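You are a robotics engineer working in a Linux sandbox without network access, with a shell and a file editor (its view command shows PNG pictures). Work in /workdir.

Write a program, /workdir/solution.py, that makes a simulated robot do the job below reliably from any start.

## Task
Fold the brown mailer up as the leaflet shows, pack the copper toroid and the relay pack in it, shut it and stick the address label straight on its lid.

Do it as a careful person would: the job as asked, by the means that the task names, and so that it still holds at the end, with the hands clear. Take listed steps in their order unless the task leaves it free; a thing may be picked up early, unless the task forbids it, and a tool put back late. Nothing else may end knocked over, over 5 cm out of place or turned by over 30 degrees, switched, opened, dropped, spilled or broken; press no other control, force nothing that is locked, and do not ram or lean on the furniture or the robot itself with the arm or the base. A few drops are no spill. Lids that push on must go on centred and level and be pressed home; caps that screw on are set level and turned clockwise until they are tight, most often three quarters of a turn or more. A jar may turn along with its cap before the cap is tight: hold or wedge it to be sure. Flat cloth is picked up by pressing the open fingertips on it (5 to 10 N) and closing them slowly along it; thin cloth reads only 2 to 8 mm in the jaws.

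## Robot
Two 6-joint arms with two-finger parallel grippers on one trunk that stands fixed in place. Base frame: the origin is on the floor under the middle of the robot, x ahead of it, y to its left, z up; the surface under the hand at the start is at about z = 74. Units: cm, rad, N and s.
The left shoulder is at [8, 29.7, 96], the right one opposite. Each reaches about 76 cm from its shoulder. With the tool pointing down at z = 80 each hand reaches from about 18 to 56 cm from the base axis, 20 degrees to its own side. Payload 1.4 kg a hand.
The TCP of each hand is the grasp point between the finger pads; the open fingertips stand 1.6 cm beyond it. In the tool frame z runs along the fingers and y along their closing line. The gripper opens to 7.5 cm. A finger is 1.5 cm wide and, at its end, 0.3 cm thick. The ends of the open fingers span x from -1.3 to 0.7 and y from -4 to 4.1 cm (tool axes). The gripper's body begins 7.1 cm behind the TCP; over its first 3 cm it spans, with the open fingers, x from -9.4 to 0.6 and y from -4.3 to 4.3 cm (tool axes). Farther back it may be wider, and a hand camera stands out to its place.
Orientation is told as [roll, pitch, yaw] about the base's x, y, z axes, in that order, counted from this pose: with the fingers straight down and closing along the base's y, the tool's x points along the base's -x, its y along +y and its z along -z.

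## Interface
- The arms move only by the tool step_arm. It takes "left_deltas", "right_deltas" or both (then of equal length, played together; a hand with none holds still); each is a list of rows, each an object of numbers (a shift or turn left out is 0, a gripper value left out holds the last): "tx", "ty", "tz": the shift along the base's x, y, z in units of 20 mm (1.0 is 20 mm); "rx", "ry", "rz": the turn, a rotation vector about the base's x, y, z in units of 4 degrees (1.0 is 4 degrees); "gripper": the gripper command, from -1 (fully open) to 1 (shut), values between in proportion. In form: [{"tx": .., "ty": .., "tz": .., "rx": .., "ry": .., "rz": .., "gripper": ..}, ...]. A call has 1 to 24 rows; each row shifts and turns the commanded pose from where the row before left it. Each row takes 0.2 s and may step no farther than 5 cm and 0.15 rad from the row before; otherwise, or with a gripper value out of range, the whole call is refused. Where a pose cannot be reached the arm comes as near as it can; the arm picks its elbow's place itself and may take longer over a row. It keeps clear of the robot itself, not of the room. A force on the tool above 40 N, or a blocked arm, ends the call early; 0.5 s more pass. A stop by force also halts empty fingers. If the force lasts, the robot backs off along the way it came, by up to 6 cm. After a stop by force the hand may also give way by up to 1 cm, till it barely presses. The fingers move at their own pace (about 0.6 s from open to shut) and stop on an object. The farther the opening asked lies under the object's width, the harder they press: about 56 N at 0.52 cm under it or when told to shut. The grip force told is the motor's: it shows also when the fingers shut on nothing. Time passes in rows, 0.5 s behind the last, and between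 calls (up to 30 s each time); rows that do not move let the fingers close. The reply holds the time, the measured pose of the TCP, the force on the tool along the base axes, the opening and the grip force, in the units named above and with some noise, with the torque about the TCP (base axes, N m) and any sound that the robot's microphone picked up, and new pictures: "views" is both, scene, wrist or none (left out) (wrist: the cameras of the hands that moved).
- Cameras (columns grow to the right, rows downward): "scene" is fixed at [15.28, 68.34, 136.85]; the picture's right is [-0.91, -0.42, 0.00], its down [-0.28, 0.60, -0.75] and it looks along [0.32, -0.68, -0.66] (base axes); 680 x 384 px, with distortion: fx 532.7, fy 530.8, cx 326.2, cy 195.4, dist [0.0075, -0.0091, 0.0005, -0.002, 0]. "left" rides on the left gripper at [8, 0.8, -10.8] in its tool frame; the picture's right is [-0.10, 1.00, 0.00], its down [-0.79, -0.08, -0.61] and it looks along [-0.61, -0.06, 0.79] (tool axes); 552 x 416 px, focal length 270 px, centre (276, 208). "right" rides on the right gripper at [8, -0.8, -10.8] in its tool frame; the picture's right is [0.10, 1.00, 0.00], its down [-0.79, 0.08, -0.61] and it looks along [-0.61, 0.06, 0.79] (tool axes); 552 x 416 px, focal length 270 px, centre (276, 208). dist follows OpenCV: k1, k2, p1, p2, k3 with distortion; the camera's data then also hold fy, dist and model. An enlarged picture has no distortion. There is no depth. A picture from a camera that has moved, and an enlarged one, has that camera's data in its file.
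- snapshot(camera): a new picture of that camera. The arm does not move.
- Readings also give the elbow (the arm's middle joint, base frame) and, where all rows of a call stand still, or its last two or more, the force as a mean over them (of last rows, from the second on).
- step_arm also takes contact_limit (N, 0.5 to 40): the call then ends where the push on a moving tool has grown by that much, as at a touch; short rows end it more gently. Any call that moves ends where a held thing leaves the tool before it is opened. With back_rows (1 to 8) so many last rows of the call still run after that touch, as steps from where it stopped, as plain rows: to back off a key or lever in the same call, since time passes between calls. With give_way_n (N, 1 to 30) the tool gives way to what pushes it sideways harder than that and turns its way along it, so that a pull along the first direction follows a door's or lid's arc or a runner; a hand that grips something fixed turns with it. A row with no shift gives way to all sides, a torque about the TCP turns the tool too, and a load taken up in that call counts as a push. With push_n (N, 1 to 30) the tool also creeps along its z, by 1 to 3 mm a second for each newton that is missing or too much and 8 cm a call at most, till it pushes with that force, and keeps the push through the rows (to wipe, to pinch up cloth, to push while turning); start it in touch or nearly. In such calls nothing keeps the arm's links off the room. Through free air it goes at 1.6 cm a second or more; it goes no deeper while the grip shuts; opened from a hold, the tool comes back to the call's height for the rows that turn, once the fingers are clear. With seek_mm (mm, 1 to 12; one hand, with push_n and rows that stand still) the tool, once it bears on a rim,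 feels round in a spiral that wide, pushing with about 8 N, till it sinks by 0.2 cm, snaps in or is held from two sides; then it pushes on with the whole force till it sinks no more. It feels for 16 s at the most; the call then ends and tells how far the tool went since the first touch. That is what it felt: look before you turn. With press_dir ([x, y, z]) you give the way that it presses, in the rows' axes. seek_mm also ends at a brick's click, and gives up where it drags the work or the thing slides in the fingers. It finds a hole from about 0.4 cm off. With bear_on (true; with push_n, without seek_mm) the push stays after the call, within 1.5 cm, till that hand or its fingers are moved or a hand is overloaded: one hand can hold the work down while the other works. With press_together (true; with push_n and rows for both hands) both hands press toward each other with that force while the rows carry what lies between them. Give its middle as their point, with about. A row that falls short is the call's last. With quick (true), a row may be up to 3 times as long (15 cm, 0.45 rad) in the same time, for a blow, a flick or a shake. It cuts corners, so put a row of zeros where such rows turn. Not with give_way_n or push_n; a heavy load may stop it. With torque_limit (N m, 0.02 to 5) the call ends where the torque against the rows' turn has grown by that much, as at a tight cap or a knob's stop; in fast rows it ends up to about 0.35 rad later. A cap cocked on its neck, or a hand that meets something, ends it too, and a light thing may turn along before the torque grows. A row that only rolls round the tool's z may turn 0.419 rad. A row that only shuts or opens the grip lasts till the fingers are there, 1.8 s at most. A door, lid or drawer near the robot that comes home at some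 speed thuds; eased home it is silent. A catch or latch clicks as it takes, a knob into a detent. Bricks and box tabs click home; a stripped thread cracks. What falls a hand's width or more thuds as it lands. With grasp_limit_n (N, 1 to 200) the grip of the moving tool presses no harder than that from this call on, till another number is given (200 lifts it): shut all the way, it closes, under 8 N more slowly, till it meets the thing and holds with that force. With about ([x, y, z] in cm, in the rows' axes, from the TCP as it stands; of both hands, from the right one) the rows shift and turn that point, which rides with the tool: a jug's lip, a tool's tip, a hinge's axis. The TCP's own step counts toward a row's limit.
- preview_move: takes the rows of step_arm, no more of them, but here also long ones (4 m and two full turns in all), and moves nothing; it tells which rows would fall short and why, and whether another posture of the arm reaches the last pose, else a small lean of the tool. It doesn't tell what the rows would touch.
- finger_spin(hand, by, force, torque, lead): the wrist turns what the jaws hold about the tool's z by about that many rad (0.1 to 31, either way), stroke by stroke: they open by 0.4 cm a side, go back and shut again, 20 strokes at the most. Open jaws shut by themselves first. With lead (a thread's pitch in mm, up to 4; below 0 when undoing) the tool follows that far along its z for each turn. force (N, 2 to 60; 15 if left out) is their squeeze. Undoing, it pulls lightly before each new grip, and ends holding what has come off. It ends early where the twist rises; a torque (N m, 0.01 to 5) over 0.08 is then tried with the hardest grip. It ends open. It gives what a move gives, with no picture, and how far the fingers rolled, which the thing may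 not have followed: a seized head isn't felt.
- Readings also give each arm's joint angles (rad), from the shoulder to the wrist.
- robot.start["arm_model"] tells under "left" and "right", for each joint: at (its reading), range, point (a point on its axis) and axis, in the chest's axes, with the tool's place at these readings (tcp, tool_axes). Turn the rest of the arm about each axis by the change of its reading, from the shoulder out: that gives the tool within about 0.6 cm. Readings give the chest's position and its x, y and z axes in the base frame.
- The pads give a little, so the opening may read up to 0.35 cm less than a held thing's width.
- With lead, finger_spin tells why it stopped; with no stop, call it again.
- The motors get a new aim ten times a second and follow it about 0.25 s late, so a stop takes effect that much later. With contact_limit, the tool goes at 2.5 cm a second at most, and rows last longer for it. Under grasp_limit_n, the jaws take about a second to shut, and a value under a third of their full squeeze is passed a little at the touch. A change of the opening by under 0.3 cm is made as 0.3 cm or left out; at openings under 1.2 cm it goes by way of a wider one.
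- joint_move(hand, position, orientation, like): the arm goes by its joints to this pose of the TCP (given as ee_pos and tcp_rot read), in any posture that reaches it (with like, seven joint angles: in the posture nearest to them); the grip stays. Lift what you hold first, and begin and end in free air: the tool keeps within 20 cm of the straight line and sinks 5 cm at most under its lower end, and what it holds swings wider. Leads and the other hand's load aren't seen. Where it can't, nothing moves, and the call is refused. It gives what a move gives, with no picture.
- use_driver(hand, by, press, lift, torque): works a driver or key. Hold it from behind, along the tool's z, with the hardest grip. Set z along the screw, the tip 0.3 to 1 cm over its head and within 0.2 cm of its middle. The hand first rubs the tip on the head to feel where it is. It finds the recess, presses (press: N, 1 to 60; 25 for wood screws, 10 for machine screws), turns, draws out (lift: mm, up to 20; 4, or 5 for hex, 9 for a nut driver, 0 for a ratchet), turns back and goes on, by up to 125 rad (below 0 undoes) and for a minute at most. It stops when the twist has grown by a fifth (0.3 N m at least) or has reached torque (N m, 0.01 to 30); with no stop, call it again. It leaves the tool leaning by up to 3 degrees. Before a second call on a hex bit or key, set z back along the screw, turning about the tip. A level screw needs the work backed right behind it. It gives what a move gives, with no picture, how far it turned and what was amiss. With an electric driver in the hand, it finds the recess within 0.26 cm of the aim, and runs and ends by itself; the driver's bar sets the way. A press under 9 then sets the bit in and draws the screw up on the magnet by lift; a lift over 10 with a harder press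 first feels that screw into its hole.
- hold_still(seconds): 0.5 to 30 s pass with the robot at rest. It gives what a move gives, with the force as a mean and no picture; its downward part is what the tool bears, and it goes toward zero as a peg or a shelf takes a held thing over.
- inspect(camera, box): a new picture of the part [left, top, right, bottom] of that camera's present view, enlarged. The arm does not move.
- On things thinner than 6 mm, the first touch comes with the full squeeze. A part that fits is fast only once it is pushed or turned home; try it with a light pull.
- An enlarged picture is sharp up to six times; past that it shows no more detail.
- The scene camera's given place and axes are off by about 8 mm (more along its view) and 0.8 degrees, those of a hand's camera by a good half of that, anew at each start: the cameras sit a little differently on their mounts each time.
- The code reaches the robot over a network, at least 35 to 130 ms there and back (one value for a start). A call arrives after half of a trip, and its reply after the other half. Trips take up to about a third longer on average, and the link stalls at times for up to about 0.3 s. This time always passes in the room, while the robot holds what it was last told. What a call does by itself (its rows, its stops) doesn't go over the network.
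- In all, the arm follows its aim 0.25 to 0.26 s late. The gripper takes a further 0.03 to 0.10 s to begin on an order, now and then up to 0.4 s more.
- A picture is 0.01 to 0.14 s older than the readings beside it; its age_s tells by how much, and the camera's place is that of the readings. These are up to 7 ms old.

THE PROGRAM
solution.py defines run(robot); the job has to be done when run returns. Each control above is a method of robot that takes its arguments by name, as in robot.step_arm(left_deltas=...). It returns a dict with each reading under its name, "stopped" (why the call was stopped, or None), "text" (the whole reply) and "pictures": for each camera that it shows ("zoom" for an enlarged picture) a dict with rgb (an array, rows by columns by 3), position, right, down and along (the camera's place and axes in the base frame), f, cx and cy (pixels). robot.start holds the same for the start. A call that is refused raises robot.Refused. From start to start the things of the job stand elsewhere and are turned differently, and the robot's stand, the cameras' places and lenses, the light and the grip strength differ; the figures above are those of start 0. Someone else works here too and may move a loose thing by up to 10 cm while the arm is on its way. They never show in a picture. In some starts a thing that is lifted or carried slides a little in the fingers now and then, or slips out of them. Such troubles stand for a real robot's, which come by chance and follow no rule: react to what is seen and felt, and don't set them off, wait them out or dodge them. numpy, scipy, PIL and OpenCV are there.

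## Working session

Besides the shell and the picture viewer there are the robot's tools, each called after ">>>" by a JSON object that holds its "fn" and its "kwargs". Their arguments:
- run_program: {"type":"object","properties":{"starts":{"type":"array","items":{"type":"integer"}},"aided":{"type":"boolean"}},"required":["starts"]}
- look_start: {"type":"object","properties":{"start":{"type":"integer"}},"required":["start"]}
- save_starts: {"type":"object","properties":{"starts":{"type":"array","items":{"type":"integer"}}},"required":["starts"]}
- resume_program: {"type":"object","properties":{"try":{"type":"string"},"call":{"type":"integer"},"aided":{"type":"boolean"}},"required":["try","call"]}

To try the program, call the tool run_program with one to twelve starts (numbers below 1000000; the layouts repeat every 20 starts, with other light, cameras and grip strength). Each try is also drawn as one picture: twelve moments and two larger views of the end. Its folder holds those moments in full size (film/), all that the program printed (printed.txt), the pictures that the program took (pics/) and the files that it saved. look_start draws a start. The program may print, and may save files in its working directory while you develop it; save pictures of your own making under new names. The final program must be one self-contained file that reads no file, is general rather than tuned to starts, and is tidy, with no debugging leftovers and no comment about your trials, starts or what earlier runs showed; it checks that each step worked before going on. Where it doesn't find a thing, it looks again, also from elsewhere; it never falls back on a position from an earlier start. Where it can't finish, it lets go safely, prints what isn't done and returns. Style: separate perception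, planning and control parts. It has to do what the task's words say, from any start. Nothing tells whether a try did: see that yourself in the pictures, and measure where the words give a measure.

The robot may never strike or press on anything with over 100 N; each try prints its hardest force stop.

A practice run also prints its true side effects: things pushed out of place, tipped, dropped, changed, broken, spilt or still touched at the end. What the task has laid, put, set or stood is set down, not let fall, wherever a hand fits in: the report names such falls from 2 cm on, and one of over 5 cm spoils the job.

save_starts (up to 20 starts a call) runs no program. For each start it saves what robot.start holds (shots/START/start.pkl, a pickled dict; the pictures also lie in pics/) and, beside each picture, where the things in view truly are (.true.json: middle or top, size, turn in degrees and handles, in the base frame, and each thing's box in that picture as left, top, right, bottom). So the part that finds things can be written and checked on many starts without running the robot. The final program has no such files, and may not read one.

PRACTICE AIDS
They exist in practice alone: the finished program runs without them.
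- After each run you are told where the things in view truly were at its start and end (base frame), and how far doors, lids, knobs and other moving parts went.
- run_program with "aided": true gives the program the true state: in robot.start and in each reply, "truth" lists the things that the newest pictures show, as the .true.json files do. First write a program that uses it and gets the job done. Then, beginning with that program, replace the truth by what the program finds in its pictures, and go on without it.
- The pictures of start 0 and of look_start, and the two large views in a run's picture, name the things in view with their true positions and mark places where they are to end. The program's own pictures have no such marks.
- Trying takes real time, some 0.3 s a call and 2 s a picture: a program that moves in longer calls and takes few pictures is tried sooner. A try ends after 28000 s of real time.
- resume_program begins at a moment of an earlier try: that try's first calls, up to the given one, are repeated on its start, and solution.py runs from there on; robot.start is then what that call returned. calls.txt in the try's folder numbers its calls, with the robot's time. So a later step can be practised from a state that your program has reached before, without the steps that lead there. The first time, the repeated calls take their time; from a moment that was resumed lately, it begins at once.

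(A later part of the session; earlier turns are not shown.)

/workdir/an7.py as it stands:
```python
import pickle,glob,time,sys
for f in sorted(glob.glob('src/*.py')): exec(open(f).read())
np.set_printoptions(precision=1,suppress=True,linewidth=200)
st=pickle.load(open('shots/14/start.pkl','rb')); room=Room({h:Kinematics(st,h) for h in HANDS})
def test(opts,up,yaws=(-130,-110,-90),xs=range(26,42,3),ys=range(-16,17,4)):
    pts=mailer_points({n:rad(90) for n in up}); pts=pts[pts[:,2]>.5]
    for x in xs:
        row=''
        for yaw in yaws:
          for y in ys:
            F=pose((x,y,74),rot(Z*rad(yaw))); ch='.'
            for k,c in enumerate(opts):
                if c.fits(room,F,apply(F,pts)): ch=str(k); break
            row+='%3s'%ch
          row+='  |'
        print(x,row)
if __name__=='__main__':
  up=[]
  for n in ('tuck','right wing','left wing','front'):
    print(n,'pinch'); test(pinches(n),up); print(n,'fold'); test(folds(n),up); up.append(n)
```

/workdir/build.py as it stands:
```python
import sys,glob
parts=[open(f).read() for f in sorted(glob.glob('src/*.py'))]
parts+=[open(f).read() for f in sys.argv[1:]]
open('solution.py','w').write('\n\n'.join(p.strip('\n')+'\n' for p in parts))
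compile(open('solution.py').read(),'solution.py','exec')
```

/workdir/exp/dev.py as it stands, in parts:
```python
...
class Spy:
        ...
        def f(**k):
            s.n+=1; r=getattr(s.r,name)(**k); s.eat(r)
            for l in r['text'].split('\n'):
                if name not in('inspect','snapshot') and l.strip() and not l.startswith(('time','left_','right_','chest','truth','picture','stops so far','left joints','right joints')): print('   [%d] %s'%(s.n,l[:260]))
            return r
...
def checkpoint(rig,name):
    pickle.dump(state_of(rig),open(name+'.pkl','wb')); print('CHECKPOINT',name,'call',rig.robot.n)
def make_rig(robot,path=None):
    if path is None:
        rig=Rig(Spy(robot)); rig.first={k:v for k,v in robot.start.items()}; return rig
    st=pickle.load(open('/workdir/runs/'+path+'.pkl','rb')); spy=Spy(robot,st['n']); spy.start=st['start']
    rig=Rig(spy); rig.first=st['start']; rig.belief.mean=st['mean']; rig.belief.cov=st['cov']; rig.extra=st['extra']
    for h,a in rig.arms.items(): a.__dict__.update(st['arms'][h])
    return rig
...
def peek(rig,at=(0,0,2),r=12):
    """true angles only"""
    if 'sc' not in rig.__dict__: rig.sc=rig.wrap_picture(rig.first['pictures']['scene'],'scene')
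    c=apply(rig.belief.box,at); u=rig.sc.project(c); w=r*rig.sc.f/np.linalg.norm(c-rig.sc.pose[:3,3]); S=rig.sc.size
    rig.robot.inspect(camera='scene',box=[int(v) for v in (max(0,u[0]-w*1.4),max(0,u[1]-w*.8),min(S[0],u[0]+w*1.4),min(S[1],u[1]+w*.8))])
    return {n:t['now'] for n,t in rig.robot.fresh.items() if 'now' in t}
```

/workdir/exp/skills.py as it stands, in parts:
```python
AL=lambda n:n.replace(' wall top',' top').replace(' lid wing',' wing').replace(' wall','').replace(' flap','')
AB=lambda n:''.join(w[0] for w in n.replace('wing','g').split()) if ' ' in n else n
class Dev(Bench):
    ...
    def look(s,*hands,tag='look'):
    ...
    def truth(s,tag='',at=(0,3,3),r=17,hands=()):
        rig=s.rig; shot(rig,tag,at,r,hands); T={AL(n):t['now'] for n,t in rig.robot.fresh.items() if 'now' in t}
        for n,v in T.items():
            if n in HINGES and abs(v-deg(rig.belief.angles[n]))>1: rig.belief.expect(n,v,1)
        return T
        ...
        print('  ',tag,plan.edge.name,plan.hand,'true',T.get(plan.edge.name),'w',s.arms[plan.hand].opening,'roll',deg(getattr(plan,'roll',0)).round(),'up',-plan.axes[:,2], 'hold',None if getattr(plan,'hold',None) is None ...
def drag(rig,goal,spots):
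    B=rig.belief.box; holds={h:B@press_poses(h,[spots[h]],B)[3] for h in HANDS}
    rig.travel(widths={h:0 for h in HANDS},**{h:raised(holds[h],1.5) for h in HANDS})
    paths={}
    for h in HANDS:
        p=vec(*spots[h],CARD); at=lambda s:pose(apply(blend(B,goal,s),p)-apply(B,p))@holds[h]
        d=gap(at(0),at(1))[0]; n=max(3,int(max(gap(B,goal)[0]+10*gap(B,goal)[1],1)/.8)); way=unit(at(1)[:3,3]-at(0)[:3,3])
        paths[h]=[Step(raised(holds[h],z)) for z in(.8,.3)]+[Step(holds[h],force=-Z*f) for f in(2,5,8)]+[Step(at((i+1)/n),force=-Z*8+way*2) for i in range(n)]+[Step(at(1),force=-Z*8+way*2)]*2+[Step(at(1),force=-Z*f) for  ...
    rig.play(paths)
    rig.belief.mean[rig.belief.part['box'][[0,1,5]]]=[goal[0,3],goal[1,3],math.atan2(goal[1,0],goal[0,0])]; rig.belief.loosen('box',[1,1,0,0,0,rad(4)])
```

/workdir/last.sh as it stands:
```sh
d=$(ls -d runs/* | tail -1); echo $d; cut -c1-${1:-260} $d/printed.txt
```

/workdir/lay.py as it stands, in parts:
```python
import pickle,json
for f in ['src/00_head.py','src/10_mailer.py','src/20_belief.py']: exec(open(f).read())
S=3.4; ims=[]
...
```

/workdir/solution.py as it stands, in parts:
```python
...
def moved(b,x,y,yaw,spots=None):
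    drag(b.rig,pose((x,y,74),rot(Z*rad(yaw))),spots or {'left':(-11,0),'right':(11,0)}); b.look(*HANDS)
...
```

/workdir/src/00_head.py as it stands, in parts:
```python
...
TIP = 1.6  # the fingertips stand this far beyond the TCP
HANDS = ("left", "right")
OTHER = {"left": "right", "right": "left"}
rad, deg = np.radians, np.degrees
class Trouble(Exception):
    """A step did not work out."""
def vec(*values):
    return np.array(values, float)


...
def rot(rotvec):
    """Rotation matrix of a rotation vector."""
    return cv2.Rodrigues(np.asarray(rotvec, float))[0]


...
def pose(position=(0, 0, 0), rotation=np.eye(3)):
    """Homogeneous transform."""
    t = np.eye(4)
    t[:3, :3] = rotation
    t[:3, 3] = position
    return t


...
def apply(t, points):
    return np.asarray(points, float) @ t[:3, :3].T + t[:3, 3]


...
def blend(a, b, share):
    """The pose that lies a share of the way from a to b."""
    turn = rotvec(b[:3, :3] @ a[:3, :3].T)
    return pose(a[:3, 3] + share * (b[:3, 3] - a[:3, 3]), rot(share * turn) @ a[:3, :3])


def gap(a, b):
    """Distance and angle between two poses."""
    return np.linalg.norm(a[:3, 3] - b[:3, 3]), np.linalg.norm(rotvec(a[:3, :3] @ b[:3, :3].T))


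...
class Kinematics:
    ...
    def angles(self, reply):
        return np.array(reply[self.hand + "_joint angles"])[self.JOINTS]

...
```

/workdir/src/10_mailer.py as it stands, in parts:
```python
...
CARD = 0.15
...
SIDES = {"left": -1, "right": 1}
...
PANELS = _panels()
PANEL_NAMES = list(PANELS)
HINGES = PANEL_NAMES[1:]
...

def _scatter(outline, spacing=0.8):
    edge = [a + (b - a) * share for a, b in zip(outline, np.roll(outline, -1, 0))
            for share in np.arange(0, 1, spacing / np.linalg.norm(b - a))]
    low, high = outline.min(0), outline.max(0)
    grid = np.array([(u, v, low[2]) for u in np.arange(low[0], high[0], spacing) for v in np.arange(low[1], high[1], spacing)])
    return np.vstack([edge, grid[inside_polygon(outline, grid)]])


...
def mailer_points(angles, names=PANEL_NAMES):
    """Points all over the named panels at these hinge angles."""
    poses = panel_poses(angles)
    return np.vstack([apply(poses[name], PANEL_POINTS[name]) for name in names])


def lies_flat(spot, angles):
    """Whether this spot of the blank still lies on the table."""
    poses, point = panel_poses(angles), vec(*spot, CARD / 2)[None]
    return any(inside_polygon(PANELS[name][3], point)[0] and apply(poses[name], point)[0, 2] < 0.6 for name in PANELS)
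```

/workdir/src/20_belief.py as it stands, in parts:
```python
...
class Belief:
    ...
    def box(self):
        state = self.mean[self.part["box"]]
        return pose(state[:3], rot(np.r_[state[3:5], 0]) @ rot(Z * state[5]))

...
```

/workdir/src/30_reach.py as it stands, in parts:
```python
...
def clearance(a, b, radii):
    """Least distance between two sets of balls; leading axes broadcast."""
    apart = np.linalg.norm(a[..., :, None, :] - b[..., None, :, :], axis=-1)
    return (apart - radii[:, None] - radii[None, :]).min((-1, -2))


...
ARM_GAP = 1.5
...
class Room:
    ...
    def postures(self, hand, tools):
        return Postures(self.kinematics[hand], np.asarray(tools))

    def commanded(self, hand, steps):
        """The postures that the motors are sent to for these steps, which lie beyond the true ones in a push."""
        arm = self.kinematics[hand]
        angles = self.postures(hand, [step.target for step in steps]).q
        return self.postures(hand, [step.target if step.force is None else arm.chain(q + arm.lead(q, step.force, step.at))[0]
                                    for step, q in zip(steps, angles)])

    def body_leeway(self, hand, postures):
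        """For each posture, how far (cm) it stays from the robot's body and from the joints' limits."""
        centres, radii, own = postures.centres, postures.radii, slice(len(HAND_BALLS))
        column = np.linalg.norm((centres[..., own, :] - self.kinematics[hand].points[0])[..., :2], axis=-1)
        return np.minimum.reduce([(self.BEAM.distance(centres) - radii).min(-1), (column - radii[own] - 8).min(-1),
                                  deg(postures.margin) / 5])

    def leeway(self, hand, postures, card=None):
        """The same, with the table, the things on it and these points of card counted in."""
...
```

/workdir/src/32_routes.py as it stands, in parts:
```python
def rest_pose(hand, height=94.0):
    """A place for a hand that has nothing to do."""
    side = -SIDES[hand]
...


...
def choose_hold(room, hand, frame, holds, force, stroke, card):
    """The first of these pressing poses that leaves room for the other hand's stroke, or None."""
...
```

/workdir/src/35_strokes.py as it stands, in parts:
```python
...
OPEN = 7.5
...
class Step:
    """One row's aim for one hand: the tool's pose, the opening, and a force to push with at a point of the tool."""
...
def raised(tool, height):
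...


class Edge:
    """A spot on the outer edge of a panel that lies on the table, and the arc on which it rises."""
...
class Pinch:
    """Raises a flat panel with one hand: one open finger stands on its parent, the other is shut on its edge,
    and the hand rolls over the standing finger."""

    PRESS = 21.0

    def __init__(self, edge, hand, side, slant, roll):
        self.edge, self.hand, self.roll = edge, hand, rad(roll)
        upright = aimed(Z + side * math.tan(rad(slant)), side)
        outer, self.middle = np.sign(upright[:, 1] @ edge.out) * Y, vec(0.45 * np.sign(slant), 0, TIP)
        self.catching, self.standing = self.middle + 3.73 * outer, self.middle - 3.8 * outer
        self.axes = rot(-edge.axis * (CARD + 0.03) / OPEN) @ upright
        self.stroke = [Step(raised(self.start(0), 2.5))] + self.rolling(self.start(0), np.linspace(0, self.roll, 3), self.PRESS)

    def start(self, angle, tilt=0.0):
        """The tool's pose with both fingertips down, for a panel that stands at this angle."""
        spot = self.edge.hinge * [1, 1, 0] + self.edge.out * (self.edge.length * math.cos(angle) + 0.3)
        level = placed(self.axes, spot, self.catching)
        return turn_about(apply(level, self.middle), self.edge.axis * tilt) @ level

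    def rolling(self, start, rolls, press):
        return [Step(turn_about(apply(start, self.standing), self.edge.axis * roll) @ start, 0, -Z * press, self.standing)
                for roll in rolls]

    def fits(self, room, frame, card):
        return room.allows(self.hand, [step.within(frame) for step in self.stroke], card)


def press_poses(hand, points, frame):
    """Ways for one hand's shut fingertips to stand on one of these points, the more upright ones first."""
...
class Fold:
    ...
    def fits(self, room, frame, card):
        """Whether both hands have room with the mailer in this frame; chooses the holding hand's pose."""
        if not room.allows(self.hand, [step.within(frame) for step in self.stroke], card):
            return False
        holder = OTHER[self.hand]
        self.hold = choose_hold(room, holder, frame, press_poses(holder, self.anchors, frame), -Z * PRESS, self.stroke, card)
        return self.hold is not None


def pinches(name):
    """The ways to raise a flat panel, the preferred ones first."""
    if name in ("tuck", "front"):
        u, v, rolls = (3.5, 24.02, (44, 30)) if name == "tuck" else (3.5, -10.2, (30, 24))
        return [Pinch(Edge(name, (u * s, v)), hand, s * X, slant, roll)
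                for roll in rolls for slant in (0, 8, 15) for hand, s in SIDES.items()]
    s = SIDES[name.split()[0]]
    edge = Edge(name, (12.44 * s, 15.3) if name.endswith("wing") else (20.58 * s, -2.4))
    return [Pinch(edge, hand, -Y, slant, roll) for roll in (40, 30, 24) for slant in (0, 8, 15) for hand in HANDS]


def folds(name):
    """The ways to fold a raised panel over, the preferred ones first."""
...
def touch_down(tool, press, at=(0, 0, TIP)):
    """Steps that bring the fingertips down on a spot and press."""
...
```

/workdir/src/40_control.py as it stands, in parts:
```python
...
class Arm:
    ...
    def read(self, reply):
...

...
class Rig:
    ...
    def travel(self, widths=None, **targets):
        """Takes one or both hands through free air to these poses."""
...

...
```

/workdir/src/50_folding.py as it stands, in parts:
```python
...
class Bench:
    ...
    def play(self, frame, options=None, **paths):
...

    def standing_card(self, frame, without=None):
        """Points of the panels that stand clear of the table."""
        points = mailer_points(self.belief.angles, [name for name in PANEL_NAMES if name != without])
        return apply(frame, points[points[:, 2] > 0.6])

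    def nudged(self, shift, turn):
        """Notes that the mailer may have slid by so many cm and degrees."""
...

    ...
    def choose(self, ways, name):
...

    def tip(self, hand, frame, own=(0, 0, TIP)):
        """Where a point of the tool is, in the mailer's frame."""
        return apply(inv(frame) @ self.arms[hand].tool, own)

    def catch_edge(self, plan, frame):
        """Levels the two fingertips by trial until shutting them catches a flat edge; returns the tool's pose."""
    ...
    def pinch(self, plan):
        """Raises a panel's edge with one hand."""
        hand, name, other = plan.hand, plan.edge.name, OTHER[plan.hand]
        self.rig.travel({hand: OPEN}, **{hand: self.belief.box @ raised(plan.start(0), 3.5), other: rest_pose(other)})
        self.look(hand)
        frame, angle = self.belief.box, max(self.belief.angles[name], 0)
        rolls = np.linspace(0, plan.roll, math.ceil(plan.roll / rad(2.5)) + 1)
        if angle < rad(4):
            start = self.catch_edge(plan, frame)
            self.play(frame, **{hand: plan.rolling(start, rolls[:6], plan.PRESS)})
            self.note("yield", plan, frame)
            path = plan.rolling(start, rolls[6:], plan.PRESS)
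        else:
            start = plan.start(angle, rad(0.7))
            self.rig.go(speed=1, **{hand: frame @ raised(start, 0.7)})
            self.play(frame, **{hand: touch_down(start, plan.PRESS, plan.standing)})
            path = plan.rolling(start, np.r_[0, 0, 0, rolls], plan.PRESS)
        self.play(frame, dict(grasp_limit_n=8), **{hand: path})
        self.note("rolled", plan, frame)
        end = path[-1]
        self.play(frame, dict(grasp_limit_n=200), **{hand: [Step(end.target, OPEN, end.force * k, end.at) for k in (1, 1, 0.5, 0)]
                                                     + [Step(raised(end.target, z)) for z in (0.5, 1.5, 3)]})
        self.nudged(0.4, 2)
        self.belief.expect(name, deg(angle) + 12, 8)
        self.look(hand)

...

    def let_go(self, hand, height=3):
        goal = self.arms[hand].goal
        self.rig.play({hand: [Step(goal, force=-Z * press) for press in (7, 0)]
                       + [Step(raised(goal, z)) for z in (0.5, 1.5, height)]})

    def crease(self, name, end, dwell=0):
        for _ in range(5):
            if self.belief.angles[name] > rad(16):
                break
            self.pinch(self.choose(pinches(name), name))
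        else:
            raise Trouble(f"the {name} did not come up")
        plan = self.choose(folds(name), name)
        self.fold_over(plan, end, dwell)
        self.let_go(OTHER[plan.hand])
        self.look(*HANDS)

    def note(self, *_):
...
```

```bash
cd /workdir && ./last.sh 170 | head -40
```

```text
runs/052_start14
1 look n 171 box 29.66 -8.40 -98.4 true [30.0, -8.4, 74.1] -98.0 0  t 72.8
CHECKPOINT near call 41
2 look n 61 box 29.74 -8.40 -98.1 true [30.0, -8.4, 74.1] -98.0 0  t 75.8
   tilt -0.7 w 7.05 f 12.0 drift 0.03 [-0.5, -1.3, 27.4] -0.28 -0.13
   yield right wing right true 18.2 w 6.7 roll 40.0 up [ 0.02 -0.14  0.99] hold None
   rolled right wing right true 48.2 w 4.99 roll 40.0 up [ 0.02 -0.14  0.99] hold None
3 look n 41 box 29.59 -8.25 -96.8 true [29.9, -8.2, 74.2] -97.0 0 rg=20/20 t 97.0
4 look n 65 box 29.66 -8.14 -97.2 true [29.9, -8.2, 74.2] -97.0 0 rg=20/19 t 99.1
   tilt -0.7 w 6.90 f 8.5 drift -0.01 [0.0, 0.8, 23.2] -0.45 -0.13
   yield left wing right true 18.6 w 6.55 roll 40.0 up [-0.02 -0.14  0.99] hold None
   rolled left wing right true 8.9 w 2.96 roll 40.0 up [-0.02 -0.14  0.99] hold None
5 look n 56 box 29.54 -8.22 -97.2 true [29.8, -8.2, 74.2] -97.0 0 lg=8/8 t 115.7
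6 look n 55 box 29.64 -8.06 -97.4 true [29.8, -8.2, 74.2] -97.0 0 lg=8/8 t 117.7
   rolled left wing right true 45.1 w 4.26 roll 40.0 up [-0.02 -0.14  0.99] hold None
7 look n 43 box 29.29 -8.89 -99.4 true [29.5, -9.0, 74.2] -99.0 0 lg=18/17 t 132.7
8 look n 87 box 29.29 -8.91 -99.4 true [29.5, -9.0, 74.2] -99.0 0 lg=18/17 rg=20/20 t 136.8
   tilt -0.7 w 7.19 f 11.2 drift 0.05 [-0.7, -1.7, 27.1] -0.39 -0.05
   yield tuck right true 17.7 w 6.84 roll 44.0 up [-0.    0.02  1.  ] hold None
   rolled tuck right true 8.3 w 2.96 roll 44.0 up [-0.    0.02  1.  ] hold None
9 look n 89 box 29.14 -9.13 -98.9 true [29.5, -9.1, 74.2] -99.0 0 lg=18/17 rg=20/20 tuck=8/7 t 158.5
10 look n 82 box 29.25 -9.13 -99.0 true [29.5, -9.1, 74.2] -99.0 0 lg=18/17 rg=20/20 tuck=8/7 t 160.8
   rolled tuck right true 19.6 w 3.71 roll 44.0 up [-0.    0.02  1.  ] hold None
11 look n 78 box 27.77 -8.91 -99.6 true [28.0, -8.9, 74.2] -99.0 0 lg=18/17 rg=20/20 tuck=19/17 t 175.8
   at 60.0 lag -0.2861464206580173 -0.45176297667078247 {'tuck': 62.4, 'lg': 18.5, 'rg': 20.5}
   at 96.0 lag 1.2945582788404337 -0.24203073514285922 {'tuck': 73.0, 'lg': 18.5, 'rg': 20.5}
   at 123.0 lag 1.8266462882911902 0.4334182962994686 {'tuck': 80.0, 'lg': 18.5, 'rg': 20.5}
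   at 178.0 lag 4.5193051895199545 1.3771172830545313 {'tuck': 80.6, 'lg': 18.5, 'rg': 20.5}
   folded tuck right true 80.7 w 0.0 roll 0.0 up [0.21 0.   0.98] hold [-3.79 12.3   0.44]
12 look n 113 box 27.63 -7.60 -106.5 true [27.5, -7.0, 74.2] -108.0 0 lg=18/17 rg=20/20 tuck=46/46 t 203.4
CHECKPOINT tuck call 118
   at 60.0 lag -0.017140447958563954 -0.17351789794047257 {'rg': 57.3, 'lg': 18.5, 'tuck': 46.9}
   at 96.0 lag -0.10937724766023038 -0.22514958980331246 {'rg': 95.9, 'lg': 18.5, 'tuck': 46.9}
   at 123.0 lag 0.14480824723590402 -0.26420043155610795 {'rg': 122.0, 'lg': 18.5, 'tuck': 46.9}
   at 175.0 lag 0.49782256714011464 0.12297553732086408 {'rg': 172.0, 'tuck': 46.9, 'lg': 18.5}
   folded right wing right true 172.0 w 0.0 roll 0.0 up [ 0.09 -0.21  0.97] hold [-1.6  11.54  0.27]
13 look n 89 box 27.45 -7.12 -107.7 true [27.5, -7.0, 74.2] -108.0 0 lg=18/17 rbe=0/0 rg=91/90 tuck=46/46 t 220.8
CHECKPOINT right_wing call 133
   at 60.0 lag 0.8683722756002048 -0.5056057585313409 {'lg': 44.3, 'rg': 91.1, 'tuck': 46.9}
   at 96.0 lag -0.04592694177084411 0.26197340242199996 {'lg': 96.1, 'rg': 91.1, 'tuck': 46.8}
```

```bash
cd /workdir && cat > exp/e30.py <<'EOF'
def run(robot):
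    rig=make_rig(robot,'052_start14/near'); b=Dev(rig)
    for name,press,grip in (('tuck',21,8),('left wing',21,5),('right wing',26,8)):
        plan=b.choose(pinches(name),name); hand=plan.hand; arm=rig.arms[hand]; e=plan.edge
        rig.travel({hand:7.5},**{hand:b.belief.box@raised(plan.start(0),3.5),OTHER[hand]:rest_pose(OTHER[hand])}); b.look(hand); F=b.belief.box
        start=b.catch_edge(plan,F)
        for t0 in range(0,42,6):
            b.play(F,dict(grasp_limit_n=12 if t0<12 else grip),**{hand:plan.rolling(start,rad([t0+2,t0+4,t0+6]),press)})
            T=peek(rig,e.hinge,10); w=arm.opening; sg=np.sign(plan.catching[1]); f=lambda p:'%.2f,%.2f'%((p-e.hinge)@e.out,p[2])
            m=rig.robot.fresh.get('brown mailer',{})
            print(t0+6,'A',f(b.tip(hand,F,(0,sg*w/2,TIP))),'B',f(b.tip(hand,F,(0,-sg*w/2,TIP))),'w',w,'g',rig.reply[hand+'_finger_force'],'F',rig.reply[hand+'_wrist_force'],'lead %.1f'%gap(arm.command,arm.reading)[0],{AB(AL(n)):v for n,v in T.items() if abs(v)>.7},m.get('centre'))
            if w<4: break
        end=plan.rolling(start,[rad(t0+6)],press)[0]
        b.play(F,dict(grasp_limit_n=200),**{hand:[Step(end.target,OPEN,end.force*k,end.at) for k in (1,1,.5,0)]+[Step(raised(end.target,z)) for z in (.5,1.5,3)]}); b.nudged(.5,2); b.look(hand)
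EOF
python3 build.py exp/dev.py exp/skills.py exp/e30.py
```

```text
(no output)
```

>>> {"fn": "resume_program", "kwargs": {"try": "052_start14", "call": 41, "aided": true}}

```text
start 14: the program ran to its end; ended at 152 s after 65 calls; force stops 0; side effects: none; picture: runs/053_start14/film.png
truly, at the start (base frame, cm): brown mailer middle [38.2, 2.4, 74.1], turned -85.0 degrees; copper toroid middle [48.5, 26.3, 74.8], turned 20.0 degrees; brown mailer inside top [38.6, 2.4, 74.3], turned -85.0 degrees; relay pack middle [32.5, 27.2, 74.8], turned -124.0 degrees; address label middle [57.9, -29.0, 81.6], turned -109.0 degrees; brown mailer left wall top middle [36.9, 17.1, 74.1], turned to -0.0 degrees (shut 90.0, open 0.0); brown mailer left inner wall middle [36.7, 20.1, 74.1], turned to -0.0 degrees (shut 90.0, open 0.0); brown mailer left outer wall middle [37.2, 14.0, 74.1], turned to -0.0 degrees (shut 90.0, open 0.0); brown mailer right front ear middle [32.0, -8.7, 74.1], turned to -0.0 degrees (shut 90.0, open 0.0); brown mailer left front ear middle [30.2, 12.1, 74.1], turned to -0.0 degrees (shut 90.0, open 0.0); brown mailer front wall middle [31.0, 1.7, 74.1], turned to 0.0 degrees (shut 90.0, open 0.0); brown mailer left back ear middle [44.5, 13.4, 74.1], turned to 0.0 degrees (shut 90.0, open 0.0); brown mailer right outer wall middle [39.3, -9.2, 74.1], turned to -0.0 degrees (shut 90.0, open 0.0); brown mailer right wall top middle [39.5, -12.4, 74.1], turned to -0.0 degrees (shut 90.0, open 0.0); brown mailer right inner wall middle [39.8, -15.4, 74.1], turned to -0.0 degrees (shut 90.0, open 0.0); brown mailer left lid wing middle [51.8, 13.3, 74.1], turned to 0.0 degrees (shut 90.0, open 0.0)
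truly, at the end (base frame, cm): brown mailer middle [30.3, -7.4, 74.2], turned -98.0 degrees; copper toroid middle [48.5, 26.3, 74.8], turned 20.0 degrees; brown mailer inside top [30.7, -7.5, 74.3], turned -98.0 degrees; relay pack middle [32.5, 27.2, 74.8], turned -124.0 degrees; address label middle [57.9, -29.0, 81.6], turned -109.0 degrees; brown mailer right lid wing middle [43.4, -18.9, 74.8], turned to 18.2 degrees (shut 90.0, open 0.0); brown mailer lid middle [44.7, -9.4, 74.2], turned to 0.0 degrees (shut 90.0, open 0.0); brown mailer right back ear middle [36.0, -18.8, 74.2], turned to 0.5 degrees (shut 90.0, open 0.0); brown mailer tuck flap middle [51.5, -10.4, 74.2], turned to 2.1 degrees (shut 90.0, open 0.0); brown mailer back wall middle [37.6, -8.4, 74.2], turned to -0.1 degrees (shut 90.0, open 0.0); brown mailer right outer wall middle [28.7, -19.0, 74.2], turned to 0.0 degrees (shut 90.0, open 0.0); brown mailer right wall top middle [28.3, -22.1, 74.2], turned to 0.2 degrees (shut 90.0, open 0.0); brown mailer left lid wing middle [46.0, 0.2, 74.5], turned to 8.7 degrees (shut 90.0, open 0.0); brown mailer right inner wall middle [27.8, -25.1, 74.2], turned to -0.0 degrees (shut 90.0, open 0.0); brown mailer left back ear middle [38.8, 1.9, 74.2], turned to 0.6 degrees (shut 90.0, open 0.0); label feeder middle [63.3, -30.9, 77.7], turned -109.0 degrees
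truly, parts that move: brown mailer left wall top turns from 90 (shut) to 0 (open) degrees: -0 at the start, -0 to 0.3 on the way, 0.2 at the end; brown mailer left inner wall turns from 90 (shut) to 0 (open) degrees: -0 at the start, -0 to -0 on the way, -0 at the end; brown mailer left outer wall turns from 90 (shut) to 0 (open) degrees: -0 at the start, -0 to -0 on the way, 0 at the end; brown mailer right front ear turns from 90 (shut) to 0 (open) degrees: -0 at the start, -0 to 0.1 on the way, 0.1 at the end; brown mailer left front ear turns from 90 (shut) to 0 (open) degrees: -0 at the start, -0 to 0.1 on the way, 0.1 at the end; brown mailer front wall turns from 90 (shut) to 0 (open) degrees: 0 at the start, 0 to 0.1 on the way, 0.1 at the end; brown mailer left back ear turns from 90 (shut) to 0 (open) degrees: 0 at the start, 0 to 0.6 on the way, 0.6 at the end; brown mailer right outer wall turns from 90 (shut) to 0 (open) degrees: -0 at the start, -0 to 0.2 on the way, 0 at the end
2.12,-0.04 w 7.13 g 7.9 F [5.1, 1.5, 21.1] lead 6.5 {'tuck': 8.5} [30.1, -8.4, 74.2]
12 A 4.59,1.01 B -2.09,-0.06 w 6.76 g 15.2 F [5.1, 0.9, 21.8] lead 7.1 {'tuck': 16.3} [30.0, -8.4, 74.2]
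18 A 3.01,1.18 B -1.80,-0.04 w 4.96 g 0.2 F [3.0, 1.2, 20.6] lead 7.6 {'tuck': 1.1} [30.1, -8.3, 74.2]
24 A 1.03,0.87 B -1.38,0.03 w 2.55 g 0.1 F [1.2, 1.7, 18.9] lead 7.1 {'tuck': 1.1} [30.4, -8.4, 74.2]
2 look n 95 box 30.05 -8.32 -98.6 true [30.4, -8.3, 74.2] -98.0 0 tuck=1/0 t 96.3
3 look n 68 box 30.16 -8.23 -98.4 true [30.4, -8.3, 74.2] -98.0 0 tuck=1/1 t 99.9
   tilt -0.7 w 6.12 f 8.0 drift 0.18 [2.7, 2.4, 21.3] -0.57 -0.19
   tilt -0.1 w 6.70 f 10.2 drift -0.09 [3.7, 5.3, 17.8] -0.41 -0.09
6 A 4.22,0.27 B -2.44,-0.06 w 6.67 g 8.7 F [3.4, 4.0, 20.7] lead 8.1 {'lg': 7.9, 'tuck': 1.1} [30.3, -8.3, 74.2]
12 A 4.02,1.04 B -2.28,0.03 w 6.38 g 8.9 F [3.2, 3.9, 18.3] lead 8.0 {'lg': 16.7, 'tuck': 1.1} [30.3, -8.3, 74.2]
18 A 3.69,1.67 B -2.39,0.05 w 6.29 g 4.0 F [2.9, 3.0, 15.7] lead 7.9 {'lg': 25.6, 'tuck': 1.1} [30.3, -8.3, 74.2]
24 A 2.17,1.68 B -1.95,0.11 w 4.41 g 0.0 F [3.5, 2.8, 12.5] lead 7.3 {'lg': 8.7, 'tuck': 1.1} [30.3, -8.3, 74.2]
30 A 0.17,0.86 B -1.38,0.13 w 1.71 g 0.0 F [3.9, 0.7, 10.7] lead 6.4 {'lg': 8.7, 'tuck': 1.1} [30.4, -8.0, 74.2]
4 look n 58 box 30.03 -8.09 -98.5 true [30.3, -8.1, 74.2] -98.0 0 lg=8/7 tuck=1/1 t 123.3
5 look n 56 box 30.04 -8.15 -98.3 true [30.3, -8.1, 74.2] -98.0 0 lg=8/7 tuck=1/1 t 125.1
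   tilt -0.7 w 6.99 f 10.3 drift 0.01 [-4.2, -2.2, 27.1] -0.26 -0.1
6 A 5.06,0.42 B -1.88,-0.11 w 6.96 g 8.0 F [-1.9, -1.8, 26.1] lead 8.1 {'rg': 8.7, 'tuck': 1.1, 'lg': 8.7} [30.3, -8.3, 74.2]
12 A 4.90,1.04 B -1.68,-0.19 w 6.7 g 10.9 F [-1.4, -1.5, 29.0] lead 8.0 {'rg': 18.1, 'tuck': 1.1, 'lg': 8.7} [30.3, -8.3, 74.2]
18 A 4.54,1.67 B -1.81,-0.18 w 6.61 g 5.9 F [-2.1, -1.1, 29.2] lead 7.6 {'rg': 26.8, 'tuck': 1.1, 'lg': 8.7} [30.3, -8.3, 74.2]
24 A 3.99,2.35 B -1.83,-0.03 w 6.29 g 6.3 F [-1.8, -1.8, 28.2] lead 7.6 {'rg': 35.5, 'tuck': 1.1, 'lg': 8.7} [30.3, -8.3, 74.2]
30 A 3.49,2.80 B -1.72,-0.02 w 5.92 g 5.2 F [-3.0, -2.2, 28.2] lead 7.9 {'rg': 43.3, 'tuck': 1.1, 'lg': 8.7} [30.3, -8.4, 74.2]
36 A 3.14,2.99 B -1.15,-0.04 w 5.25 g 5.7 F [-2.5, -3.0, 26.3] lead 8.5 {'rg': 47.6, 'tuck': 1.1, 'lg': 8.7} [30.3, -8.4, 74.2]
42 A 2.80,2.88 B -0.36,0.03 w 4.26 g 12.4 F [0.1, -2.7, 22.3] lead 8.6 {'rg': 45.5, 'tuck': 2.1, 'lg': 8.7} [30.2, -8.2, 74.2]
6 look n 43 box 29.99 -7.46 -97.8 true [30.3, -7.4, 74.2] -98.0 0 lg=8/7 rg=18/17 tuck=2/1 t 151.7
```

```bash
cd /workdir && ./last.sh 170 | head -14
```

```text
runs/053_start14
1 look n 94 box 29.76 -8.38 -98.2 true [30.0, -8.4, 74.1] -98.0 0  t 75.7
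   tilt -0.7 w 7.16 f 9.6 drift 0.02 [-1.7, -0.2, 25.4] -0.39 -0.07
6 A 4.99,0.38 B -2.12,-0.04 w 7.13 g 7.9 F [5.1, 1.5, 21.1] lead 6.5 {'tuck': 8.5} [30.1, -8.4, 74.2]
12 A 4.59,1.01 B -2.09,-0.06 w 6.76 g 15.2 F [5.1, 0.9, 21.8] lead 7.1 {'tuck': 16.3} [30.0, -8.4, 74.2]
18 A 3.01,1.18 B -1.80,-0.04 w 4.96 g 0.2 F [3.0, 1.2, 20.6] lead 7.6 {'tuck': 1.1} [30.1, -8.3, 74.2]
24 A 1.03,0.87 B -1.38,0.03 w 2.55 g 0.1 F [1.2, 1.7, 18.9] lead 7.1 {'tuck': 1.1} [30.4, -8.4, 74.2]
2 look n 95 box 30.05 -8.32 -98.6 true [30.4, -8.3, 74.2] -98.0 0 tuck=1/0 t 96.3
3 look n 68 box 30.16 -8.23 -98.4 true [30.4, -8.3, 74.2] -98.0 0 tuck=1/1 t 99.9
   tilt -0.7 w 6.12 f 8.0 drift 0.18 [2.7, 2.4, 21.3] -0.57 -0.19
   tilt -0.1 w 6.70 f 10.2 drift -0.09 [3.7, 5.3, 17.8] -0.41 -0.09
6 A 4.22,0.27 B -2.44,-0.06 w 6.67 g 8.7 F [3.4, 4.0, 20.7] lead 8.1 {'lg': 7.9, 'tuck': 1.1} [30.3, -8.3, 74.2]
12 A 4.02,1.04 B -2.28,0.03 w 6.38 g 8.9 F [3.2, 3.9, 18.3] lead 8.0 {'lg': 16.7, 'tuck': 1.1} [30.3, -8.3, 74.2]
18 A 3.69,1.67 B -2.39,0.05 w 6.29 g 4.0 F [2.9, 3.0, 15.7] lead 7.9 {'lg': 25.6, 'tuck': 1.1} [30.3, -8.3, 74.2]
```

```bash
cd /workdir && python3 - <<'EOF'
s=open('src/35_strokes.py').read()
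s=s.replace("    PRESS = 21.0\n","    PRESS = 23.0\n")
s=s.replace('''        u, v, rolls = (3.5, 24.02, (44, 30)) if name == "tuck" else (3.5, -10.2, (30, 24))
        return [Pinch(Edge(name, (u * s, v)), hand, s * X, slant, roll)
                for roll in rolls for slant in (0, 8, 15) for hand, s in SIDES.items()]''','''        return [Pinch(Edge(name, (3.5 * s, 24.02 if name == "tuck" else -10.2)), hand, s * X, slant, roll)
                for roll in (33, 26) for slant in (0, 8, 15) for hand, s in SIDES.items()]''')
s=s.replace("for roll in (40, 30, 24) for slant in (0, 8, 15) for hand in HANDS]","for roll in (33, 26) for slant in (0, 8, 15) for hand in HANDS]")
s=s.replace('''        holder = OTHER[self.hand]
        self.hold = choose_hold(room, holder, frame, press_poses(holder, self.anchors, frame), -Z * PRESS, self.stroke, card)
''','''        holder, name = OTHER[self.hand], self.edge.name
        swept = [apply(frame, mailer_points({name: angle}, family(name))) for angle in rad([45, 70, 90, 110, 135, 160])]
        self.hold = choose_hold(room, holder, frame, press_poses(holder, self.anchors, frame), -Z * PRESS, self.stroke,
                                np.vstack([card] + swept))
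''')
s=s.replace('''def pinches(name):''','''class Drag:
    """Slides the blank with both hands' shut fingertips pressed on it."""

    PRESS = 9.0

    def __init__(self, spots, start, goal):
        self.spots, self.start, self.goal, self.holds = spots, start, goal, {}

    def tool(self, hand, hold, share):
        """A hand's pose in the base frame, some share of the way."""
        spot = vec(*self.spots[hand], CARD)
        return pose(apply(blend(self.start, self.goal, share), spot) - apply(self.start, spot)) @ hold

    def fits(self, room, card):
        """Whether both hands have room all the way, with these points of the mailer standing; chooses their poses."""
        shares, centres = (0, 0.5, 1), {}
        for hand in HANDS:
            holds = self.start @ press_poses(hand, [self.spots[hand]], self.start)
            fit = np.all([room.leeway(hand, room.postures(hand, self.tool(hand, holds, share)),
                                      apply(blend(self.start, self.goal, share), card)) > 0.8 for share in shares], 0)
            for hold in holds[fit]:
                pushing = room.commanded(hand, [Step(self.tool(hand, hold, share), force=-Z * self.PRESS) for share in shares])
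                if room.body_leeway(hand, pushing).min() > 1.5:
                    self.holds[hand], centres[hand] = hold, pushing.centres
                    break
            else:
                return False
        return clearance(centres["left"], centres["right"], pushing.radii).min() > ARM_GAP + 1


def drags(start, goal, angles):
    """The ways to slide the blank from one place to another."""
    pairs = [((-u, v), (u, v)) for u, v in ((11, 0), (11, 3), (7, 8), (10.5, 7), (6, 14), (10, 14.5), (17, 0))]
    pairs += [((0, a), (0, b)) for a, b in ((-3, 14), (-8, 8))]
    return [Drag(dict(zip(hands, pair)), start, goal) for pair in pairs if all(lies_flat(spot, angles) for spot in pair)
            for hands in (HANDS, HANDS[::-1])]


def pinches(name):''')
open('src/35_strokes.py','w').write(s)

s=open('src/10_mailer.py').read()
s=s.replace('''def _scatter''','''def family(name):
    """A panel and all that hang on it."""
    return [name] + [member for child in HINGES if PANELS[child][0] == name for member in family(child)]


def _scatter''')
open('src/10_mailer.py','w').write(s)

s=open('src/50_folding.py').read()
s=s.replace('''            self.play(frame, **{hand: plan.rolling(start, rolls[:6], plan.PRESS)})
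            self.note("yield", plan, frame)
            path = plan.rolling(start, rolls[6:], plan.PRESS)
''','''            path = plan.rolling(start, rolls[1:], plan.PRESS)
''').replace("dict(grasp_limit_n=8), **{hand: path}","dict(grasp_limit_n=13), **{hand: path}").replace("grasp_limit_n=12","grasp_limit_n=13")
s=s.replace('''[name for name in PANEL_NAMES if name != without]''','''[name for name in PANEL_NAMES if not without or name not in family(without)]''')
s=s.replace('''    def tip(self''','''    def drag(self, goal):
        """Slides the blank to a new place."""
        start, card = self.belief.box, self.standing_card(np.eye(4))
        plan = next((way for way in drags(start, goal, self.belief.angles) if way.fits(self.room, card)), None)
        if plan is None:
            raise Trouble("no room to slide the mailer")
        at = lambda hand, share: plan.tool(hand, plan.holds[hand], share)
        self.rig.travel(dict.fromkeys(HANDS, 0), **{hand: raised(plan.holds[hand], 1.5) for hand in HANDS})
        ways = {hand: at(hand, 1)[:3, 3] - at(hand, 0)[:3, 3] for hand in HANDS}
        count = math.ceil(max(np.linalg.norm(way) for way in ways.values()) / 0.9)
        pulls = {hand: 3 * way / max(np.linalg.norm(way), 1) - Z * plan.PRESS for hand, way in ways.items()}
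        self.rig.play({hand: touch_down(plan.holds[hand], plan.PRESS) + [
            Step(at(hand, (i + 1) / count), force=pulls[hand]) for i in range(count)] for hand in HANDS})
        lags = lambda: {hand: (apply(at(hand, 1), [0, 0, TIP]) - self.tip(hand, np.eye(4))) * [1, 1, 0] for hand in HANDS}
        pulls = {hand: pulls[hand] + 2 * lag for hand, lag in lags().items()}
        self.rig.play({hand: [Step(at(hand, 1), force=pulls[hand])] * 2 for hand in HANDS})
        lag = np.mean(list(lags().values()), 0)
        self.let_go(*HANDS)
        self.belief.mean[self.belief.part["box"][[0, 1, 5]]] = [*(goal[:2, 3] - lag[:2]), math.atan2(goal[1, 0], goal[0, 0])]
        self.nudged(0.6, 3)
        self.look(*HANDS)

    def tip(self''')
a=s.index('    def let_go'); b=s.index('    def crease')
s=s[:a]+'''    def let_go(self, *hands, height=3):
        goals = {hand: self.arms[hand].goal for hand in hands}
        self.rig.play({hand: [Step(goal, force=-Z * press) for press in (5, 0)] + [Step(raised(goal, z)) for z in (0.5, 1.5, height)]
                       for hand, goal in goals.items()})

'''+s[b:]
open('src/50_folding.py','w').write(s)
s=open('exp/skills.py').read()
s=s[:s.index('def drag')]+'''def moved(b,x,y,yaw): b.drag(pose((x,y,74),rot(Z*rad(yaw))))
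def raise_(b,name):
    for _ in range(5):
        if b.belief.angles[name]>rad(16): return
        b.pinch(b.choose(pinches(name),name))
'''
open('exp/skills.py','w').write(s)
EOF
cat > an8.py <<'EOF'
exec(open('an7.py').read().split("if __name__")[0])
k=dict(xs=range(26,39,3),yaws=(-120,-105,-90))
test(folds('tuck'),[],**k); test(folds('front'),['tuck','left wing','right wing'],xs=range(32,42,3),yaws=(-120,-105,-90))
EOF
python3 an8.py
cat > exp/e28.py <<'EOF'
def run(robot):
    rig=make_rig(robot,'052_start14/near'); b=Dev(rig)
    for name in ('right wing','left wing'): raise_(b,name)
    for name,end,dwell in (('tuck',178,10),('right wing',175,0),('left wing',175,0)):
        b.crease(name,end,dwell); checkpoint(rig,name.replace(' ','_'))
    moved(b,35,-4,-92)
    b.crease('front',175); b.truth('done'); checkpoint(rig,'front')
EOF
python3 build.py exp/dev.py exp/skills.py exp/e28.py
```

```text
26   1  1  1  1  1  1  1  1  0  |  1  1  1  1  1  1  2  2  2  |  5  5  5  4  2  2  2  2  2  |
29   1  1  1  1  1  1  1  1  3  |  1  1  1  1  1  3  3  5  2  |  5  5  5  5  8  4  2  2  2  |
32   1  1  1  1  1  1  3  3  3  |  1  1  1  3  3  5 11 11  8  |  5 11 11 11 10  8  8  8  4  |
35   1  1  1  1  3  3  3  5  5  |  5  5  5  5  9 11 17 14 14  | 11 11 17 17 16 14 14 10  8  |
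38   .  3  3  3  3  5  5 11 17  | 11 11 11 11 15 17  .  .  .  | 17 17 17  .  .  . 16 14 14  |
32   0  0  0  0  0  0  0  0  0  |  2  2  2  2  2  2  2  2  2  |  6  6  6  6  6  6  6  6  6  |
35   2  0  0  0  0  0  0  0  0  |  0  0  0  0  0  0  0  0  0  |  0  0  0  0  0  0  0  0  0  |
38   1  0  0  0  0  0  0  0  0  |  1  0  0  0  0  0  0  0  0  |  0  0  0  0  0  0  0  0  0  |
41   5  1  0  0  0  0  0  0  0  |  1  0  0  0  0  0  0  0  0  |  1  0  0  0  0  0  0  0  0  |
```

>>> {"fn": "resume_program", "kwargs": {"try": "052_start14", "call": 41, "aided": true}}

```text
start 14: the program crashed; ended at 84 s after 9 calls; force stops 1, the hardest at 40 N; side effects: order lid is still touched; picture: runs/054_start14/film.png
truly, at the start (base frame, cm): brown mailer middle [38.2, 2.4, 74.1], turned -85.0 degrees; copper toroid middle [48.5, 26.3, 74.8], turned 20.0 degrees; brown mailer inside top [38.6, 2.4, 74.3], turned -85.0 degrees; relay pack middle [32.5, 27.2, 74.8], turned -124.0 degrees; address label middle [57.9, -29.0, 81.6], turned -109.0 degrees; brown mailer left wall top middle [36.9, 17.1, 74.1], turned to -0.0 degrees (shut 90.0, open 0.0); brown mailer left inner wall middle [36.7, 20.1, 74.1], turned to -0.0 degrees (shut 90.0, open 0.0); brown mailer left outer wall middle [37.2, 14.0, 74.1], turned to -0.0 degrees (shut 90.0, open 0.0); brown mailer right front ear middle [32.0, -8.7, 74.1], turned to -0.0 degrees (shut 90.0, open 0.0); brown mailer left front ear middle [30.2, 12.1, 74.1], turned to -0.0 degrees (shut 90.0, open 0.0); brown mailer front wall middle [31.0, 1.7, 74.1], turned to 0.0 degrees (shut 90.0, open 0.0); brown mailer left back ear middle [44.5, 13.4, 74.1], turned to 0.0 degrees (shut 90.0, open 0.0); brown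 mailer right outer wall middle [39.3, -9.2, 74.1], turned to -0.0 degrees (shut 90.0, open 0.0); brown mailer right wall top middle [39.5, -12.4, 74.1], turned to -0.0 degrees (shut 90.0, open 0.0); brown mailer right inner wall middle [39.8, -15.4, 74.1], turned to -0.0 degrees (shut 90.0, open 0.0); brown mailer left lid wing middle [51.8, 13.3, 74.1], turned to 0.0 degrees (shut 90.0, open 0.0)
truly, at the end (base frame, cm): brown mailer middle [30.0, -8.5, 74.2], turned -98.0 degrees; copper toroid middle [48.5, 26.3, 74.8], turned 20.0 degrees; brown mailer inside top [30.4, -8.5, 74.3], turned -98.0 degrees; relay pack middle [32.5, 27.2, 74.8], turned -124.0 degrees; brown mailer right lid wing middle [43.0, -20.1, 74.2], turned to 0.2 degrees (shut 90.0, open 0.0); brown mailer right back ear middle [35.7, -19.8, 74.2], turned to 0.2 degrees (shut 90.0, open 0.0); brown mailer lid middle [44.4, -10.5, 74.1], turned to 0.0 degrees (shut 90.0, open 0.0); brown mailer tuck flap middle [51.2, -11.4, 74.2], turned to 0.1 degrees (shut 90.0, open 0.0); brown mailer back wall middle [37.3, -9.5, 74.2], turned to -0.1 degrees (shut 90.0, open 0.0); brown mailer right outer wall middle [28.4, -20.0, 74.2], turned to 0.1 degrees (shut 90.0, open 0.0); brown mailer right wall top middle [28.0, -23.1, 74.2], turned to 0.3 degrees (shut 90.0, open 0.0); brown mailer right inner wall middle [27.5, -26.1, 74.2], turned to 0.0 degrees (shut 90.0, open 0.0); brown mailer left lid wing middle [45.7, -0.9, 74.2], turned to 0.0 degrees (shut 90.0, open 0.0); brown mailer left back ear middle [38.6, 0.9, 74.2], turned to 0.2 degrees (shut 90.0, open 0.0); brown mailer right front ear middle [21.4, -17.8, 74.2], turned to 0.1 degrees (shut 90.0, open 0.0); label feeder middle [63.3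, -30.9, 77.7], turned -109.0 degrees
truly, parts that move: brown mailer left wall top turns from 90 (shut) to 0 (open) degrees: -0 at the start, -0 to 0.3 on the way, 0.3 at the end; brown mailer left inner wall turns from 90 (shut) to 0 (open) degrees: -0 at the start, -0 to -0 on the way, -0 at the end; brown mailer left outer wall turns from 90 (shut) to 0 (open) degrees: -0 at the start, -0 to -0 on the way, 0 at the end; brown mailer right front ear turns from 90 (shut) to 0 (open) degrees: -0 at the start, -0 to 0.1 on the way, 0.1 at the end; brown mailer left front ear turns from 90 (shut) to 0 (open) degrees: -0 at the start, -0 to 0.1 on the way, 0.1 at the end; brown mailer front wall turns from 90 (shut) to 0 (open) degrees: 0 at the start, 0 to 0 on the way, 0 at the end; brown mailer left back ear turns from 90 (shut) to 0 (open) degrees: 0 at the start, 0 to 0.2 on the way, 0.2 at the end; brown mailer right outer wall turns from 90 (shut) to 0 (open) degrees: -0 at the start, -0 to 0.1 on the way, 0.1 at the end
1 look n 62 box 29.77 -8.40 -98.1 true [30.0, -8.4, 74.1] -98.0 0  t 75.7
   [50] stopped in row 1 (right hand): the force on the tool passed its limit at 40 N (the readings are from after the stop); the commanded pose is now the measured one
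stopped: stopped in row 1 (right hand): the force on the tool passed its limit at 40 N (the readings are from after the stop); the commanded pose is now the measured one
Traceback (most recent call last):
  File "solution.py", line 1339, in run
    for name in ('right wing','left wing'): raise_(b,name)
                                            ~~~~~~^^^^^^^^
  File "solution.py", line 1334, in raise_
    b.pinch(b.choose(pinches(name),name))
    ~~~~~~~^^^^^^^^^^^^^^^^^^^^^^^^^^^^^^
  File "solution.py", line 1163, in pinch
    start = self.catch_edge(plan, frame)
  File "solution.py", line 1145, in catch_edge
    self.play(frame, dict(grasp_limit_n=13), **{hand: [step(6.0)] * 5})
    ~~~~~~~~~^^^^^^^^^^^^^^^^^^^^^^^^^^^^^^^^^^^^^^^^^^^^^^^^^^^^^^^^^^
  File "solution.py", line 1086, in play
    raise Trouble("a hand was stopped")
<run_path>.Trouble: a hand was stopped
```

```bash
cd /workdir && ./last.sh 150 | head -36
```

```text
runs/054_start14
1 look n 62 box 29.77 -8.40 -98.1 true [30.0, -8.4, 74.1] -98.0 0  t 75.7
   [50] stopped in row 1 (right hand): the force on the tool passed its limit at 40 N (the readings are from after the stop); the commanded pose is no
stopped: stopped in row 1 (right hand): the force on the tool passed its limit at 40 N (the readings are from after the stop); the commanded pose is n
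Traceback (most recent call last):
  File "solution.py", line 1339, in run
    for name in ('right wing','left wing'): raise_(b,name)
                                            ~~~~~~^^^^^^^^
  File "solution.py", line 1334, in raise_
    b.pinch(b.choose(pinches(name),name))
    ~~~~~~~^^^^^^^^^^^^^^^^^^^^^^^^^^^^^^
  File "solution.py", line 1163, in pinch
    start = self.catch_edge(plan, frame)
  File "solution.py", line 1145, in catch_edge
    self.play(frame, dict(grasp_limit_n=13), **{hand: [step(6.0)] * 5})
    ~~~~~~~~~^^^^^^^^^^^^^^^^^^^^^^^^^^^^^^^^^^^^^^^^^^^^^^^^^^^^^^^^^^
  File "solution.py", line 1086, in play
    raise Trouble("a hand was stopped")
<run_path>.Trouble: a hand was stopped
```

```bash
cd /workdir && cat > exp/e31.py <<'EOF'
def run(robot):
    print(robot.start['text'][:1500])
    for i in range(2):
        r=robot.hold_still(seconds=.5); print(r['right_wrist_force'],r['right_moment'],r['stopped'])
    r=robot.step_arm(right_deltas=[{}]); print(r['right_wrist_force'],r['stopped'])
    r=robot.step_arm(right_deltas=[{'gripper':-.6}]*3,grasp_limit_n=13); print(r['right_wrist_force'],r['stopped'],r['right_grip_width'])
EOF
python3 build.py exp/e31.py; tail -12 runs/054_start14/calls.txt | tr '\n' ';'
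```

```text
39 72.8 s step_arm;40 72.9 s snapshot;41 73.0 s snapshot;42 75.7 s step_arm;43 75.8 s snapshot;44 77.1 s step_arm;45 78.1 s step_arm;46 79.1 s step_arm;47 80.1 s step_arm;48 81.0 s step_arm;49 82.8 s step_arm;50 83.7 s step_arm;
```

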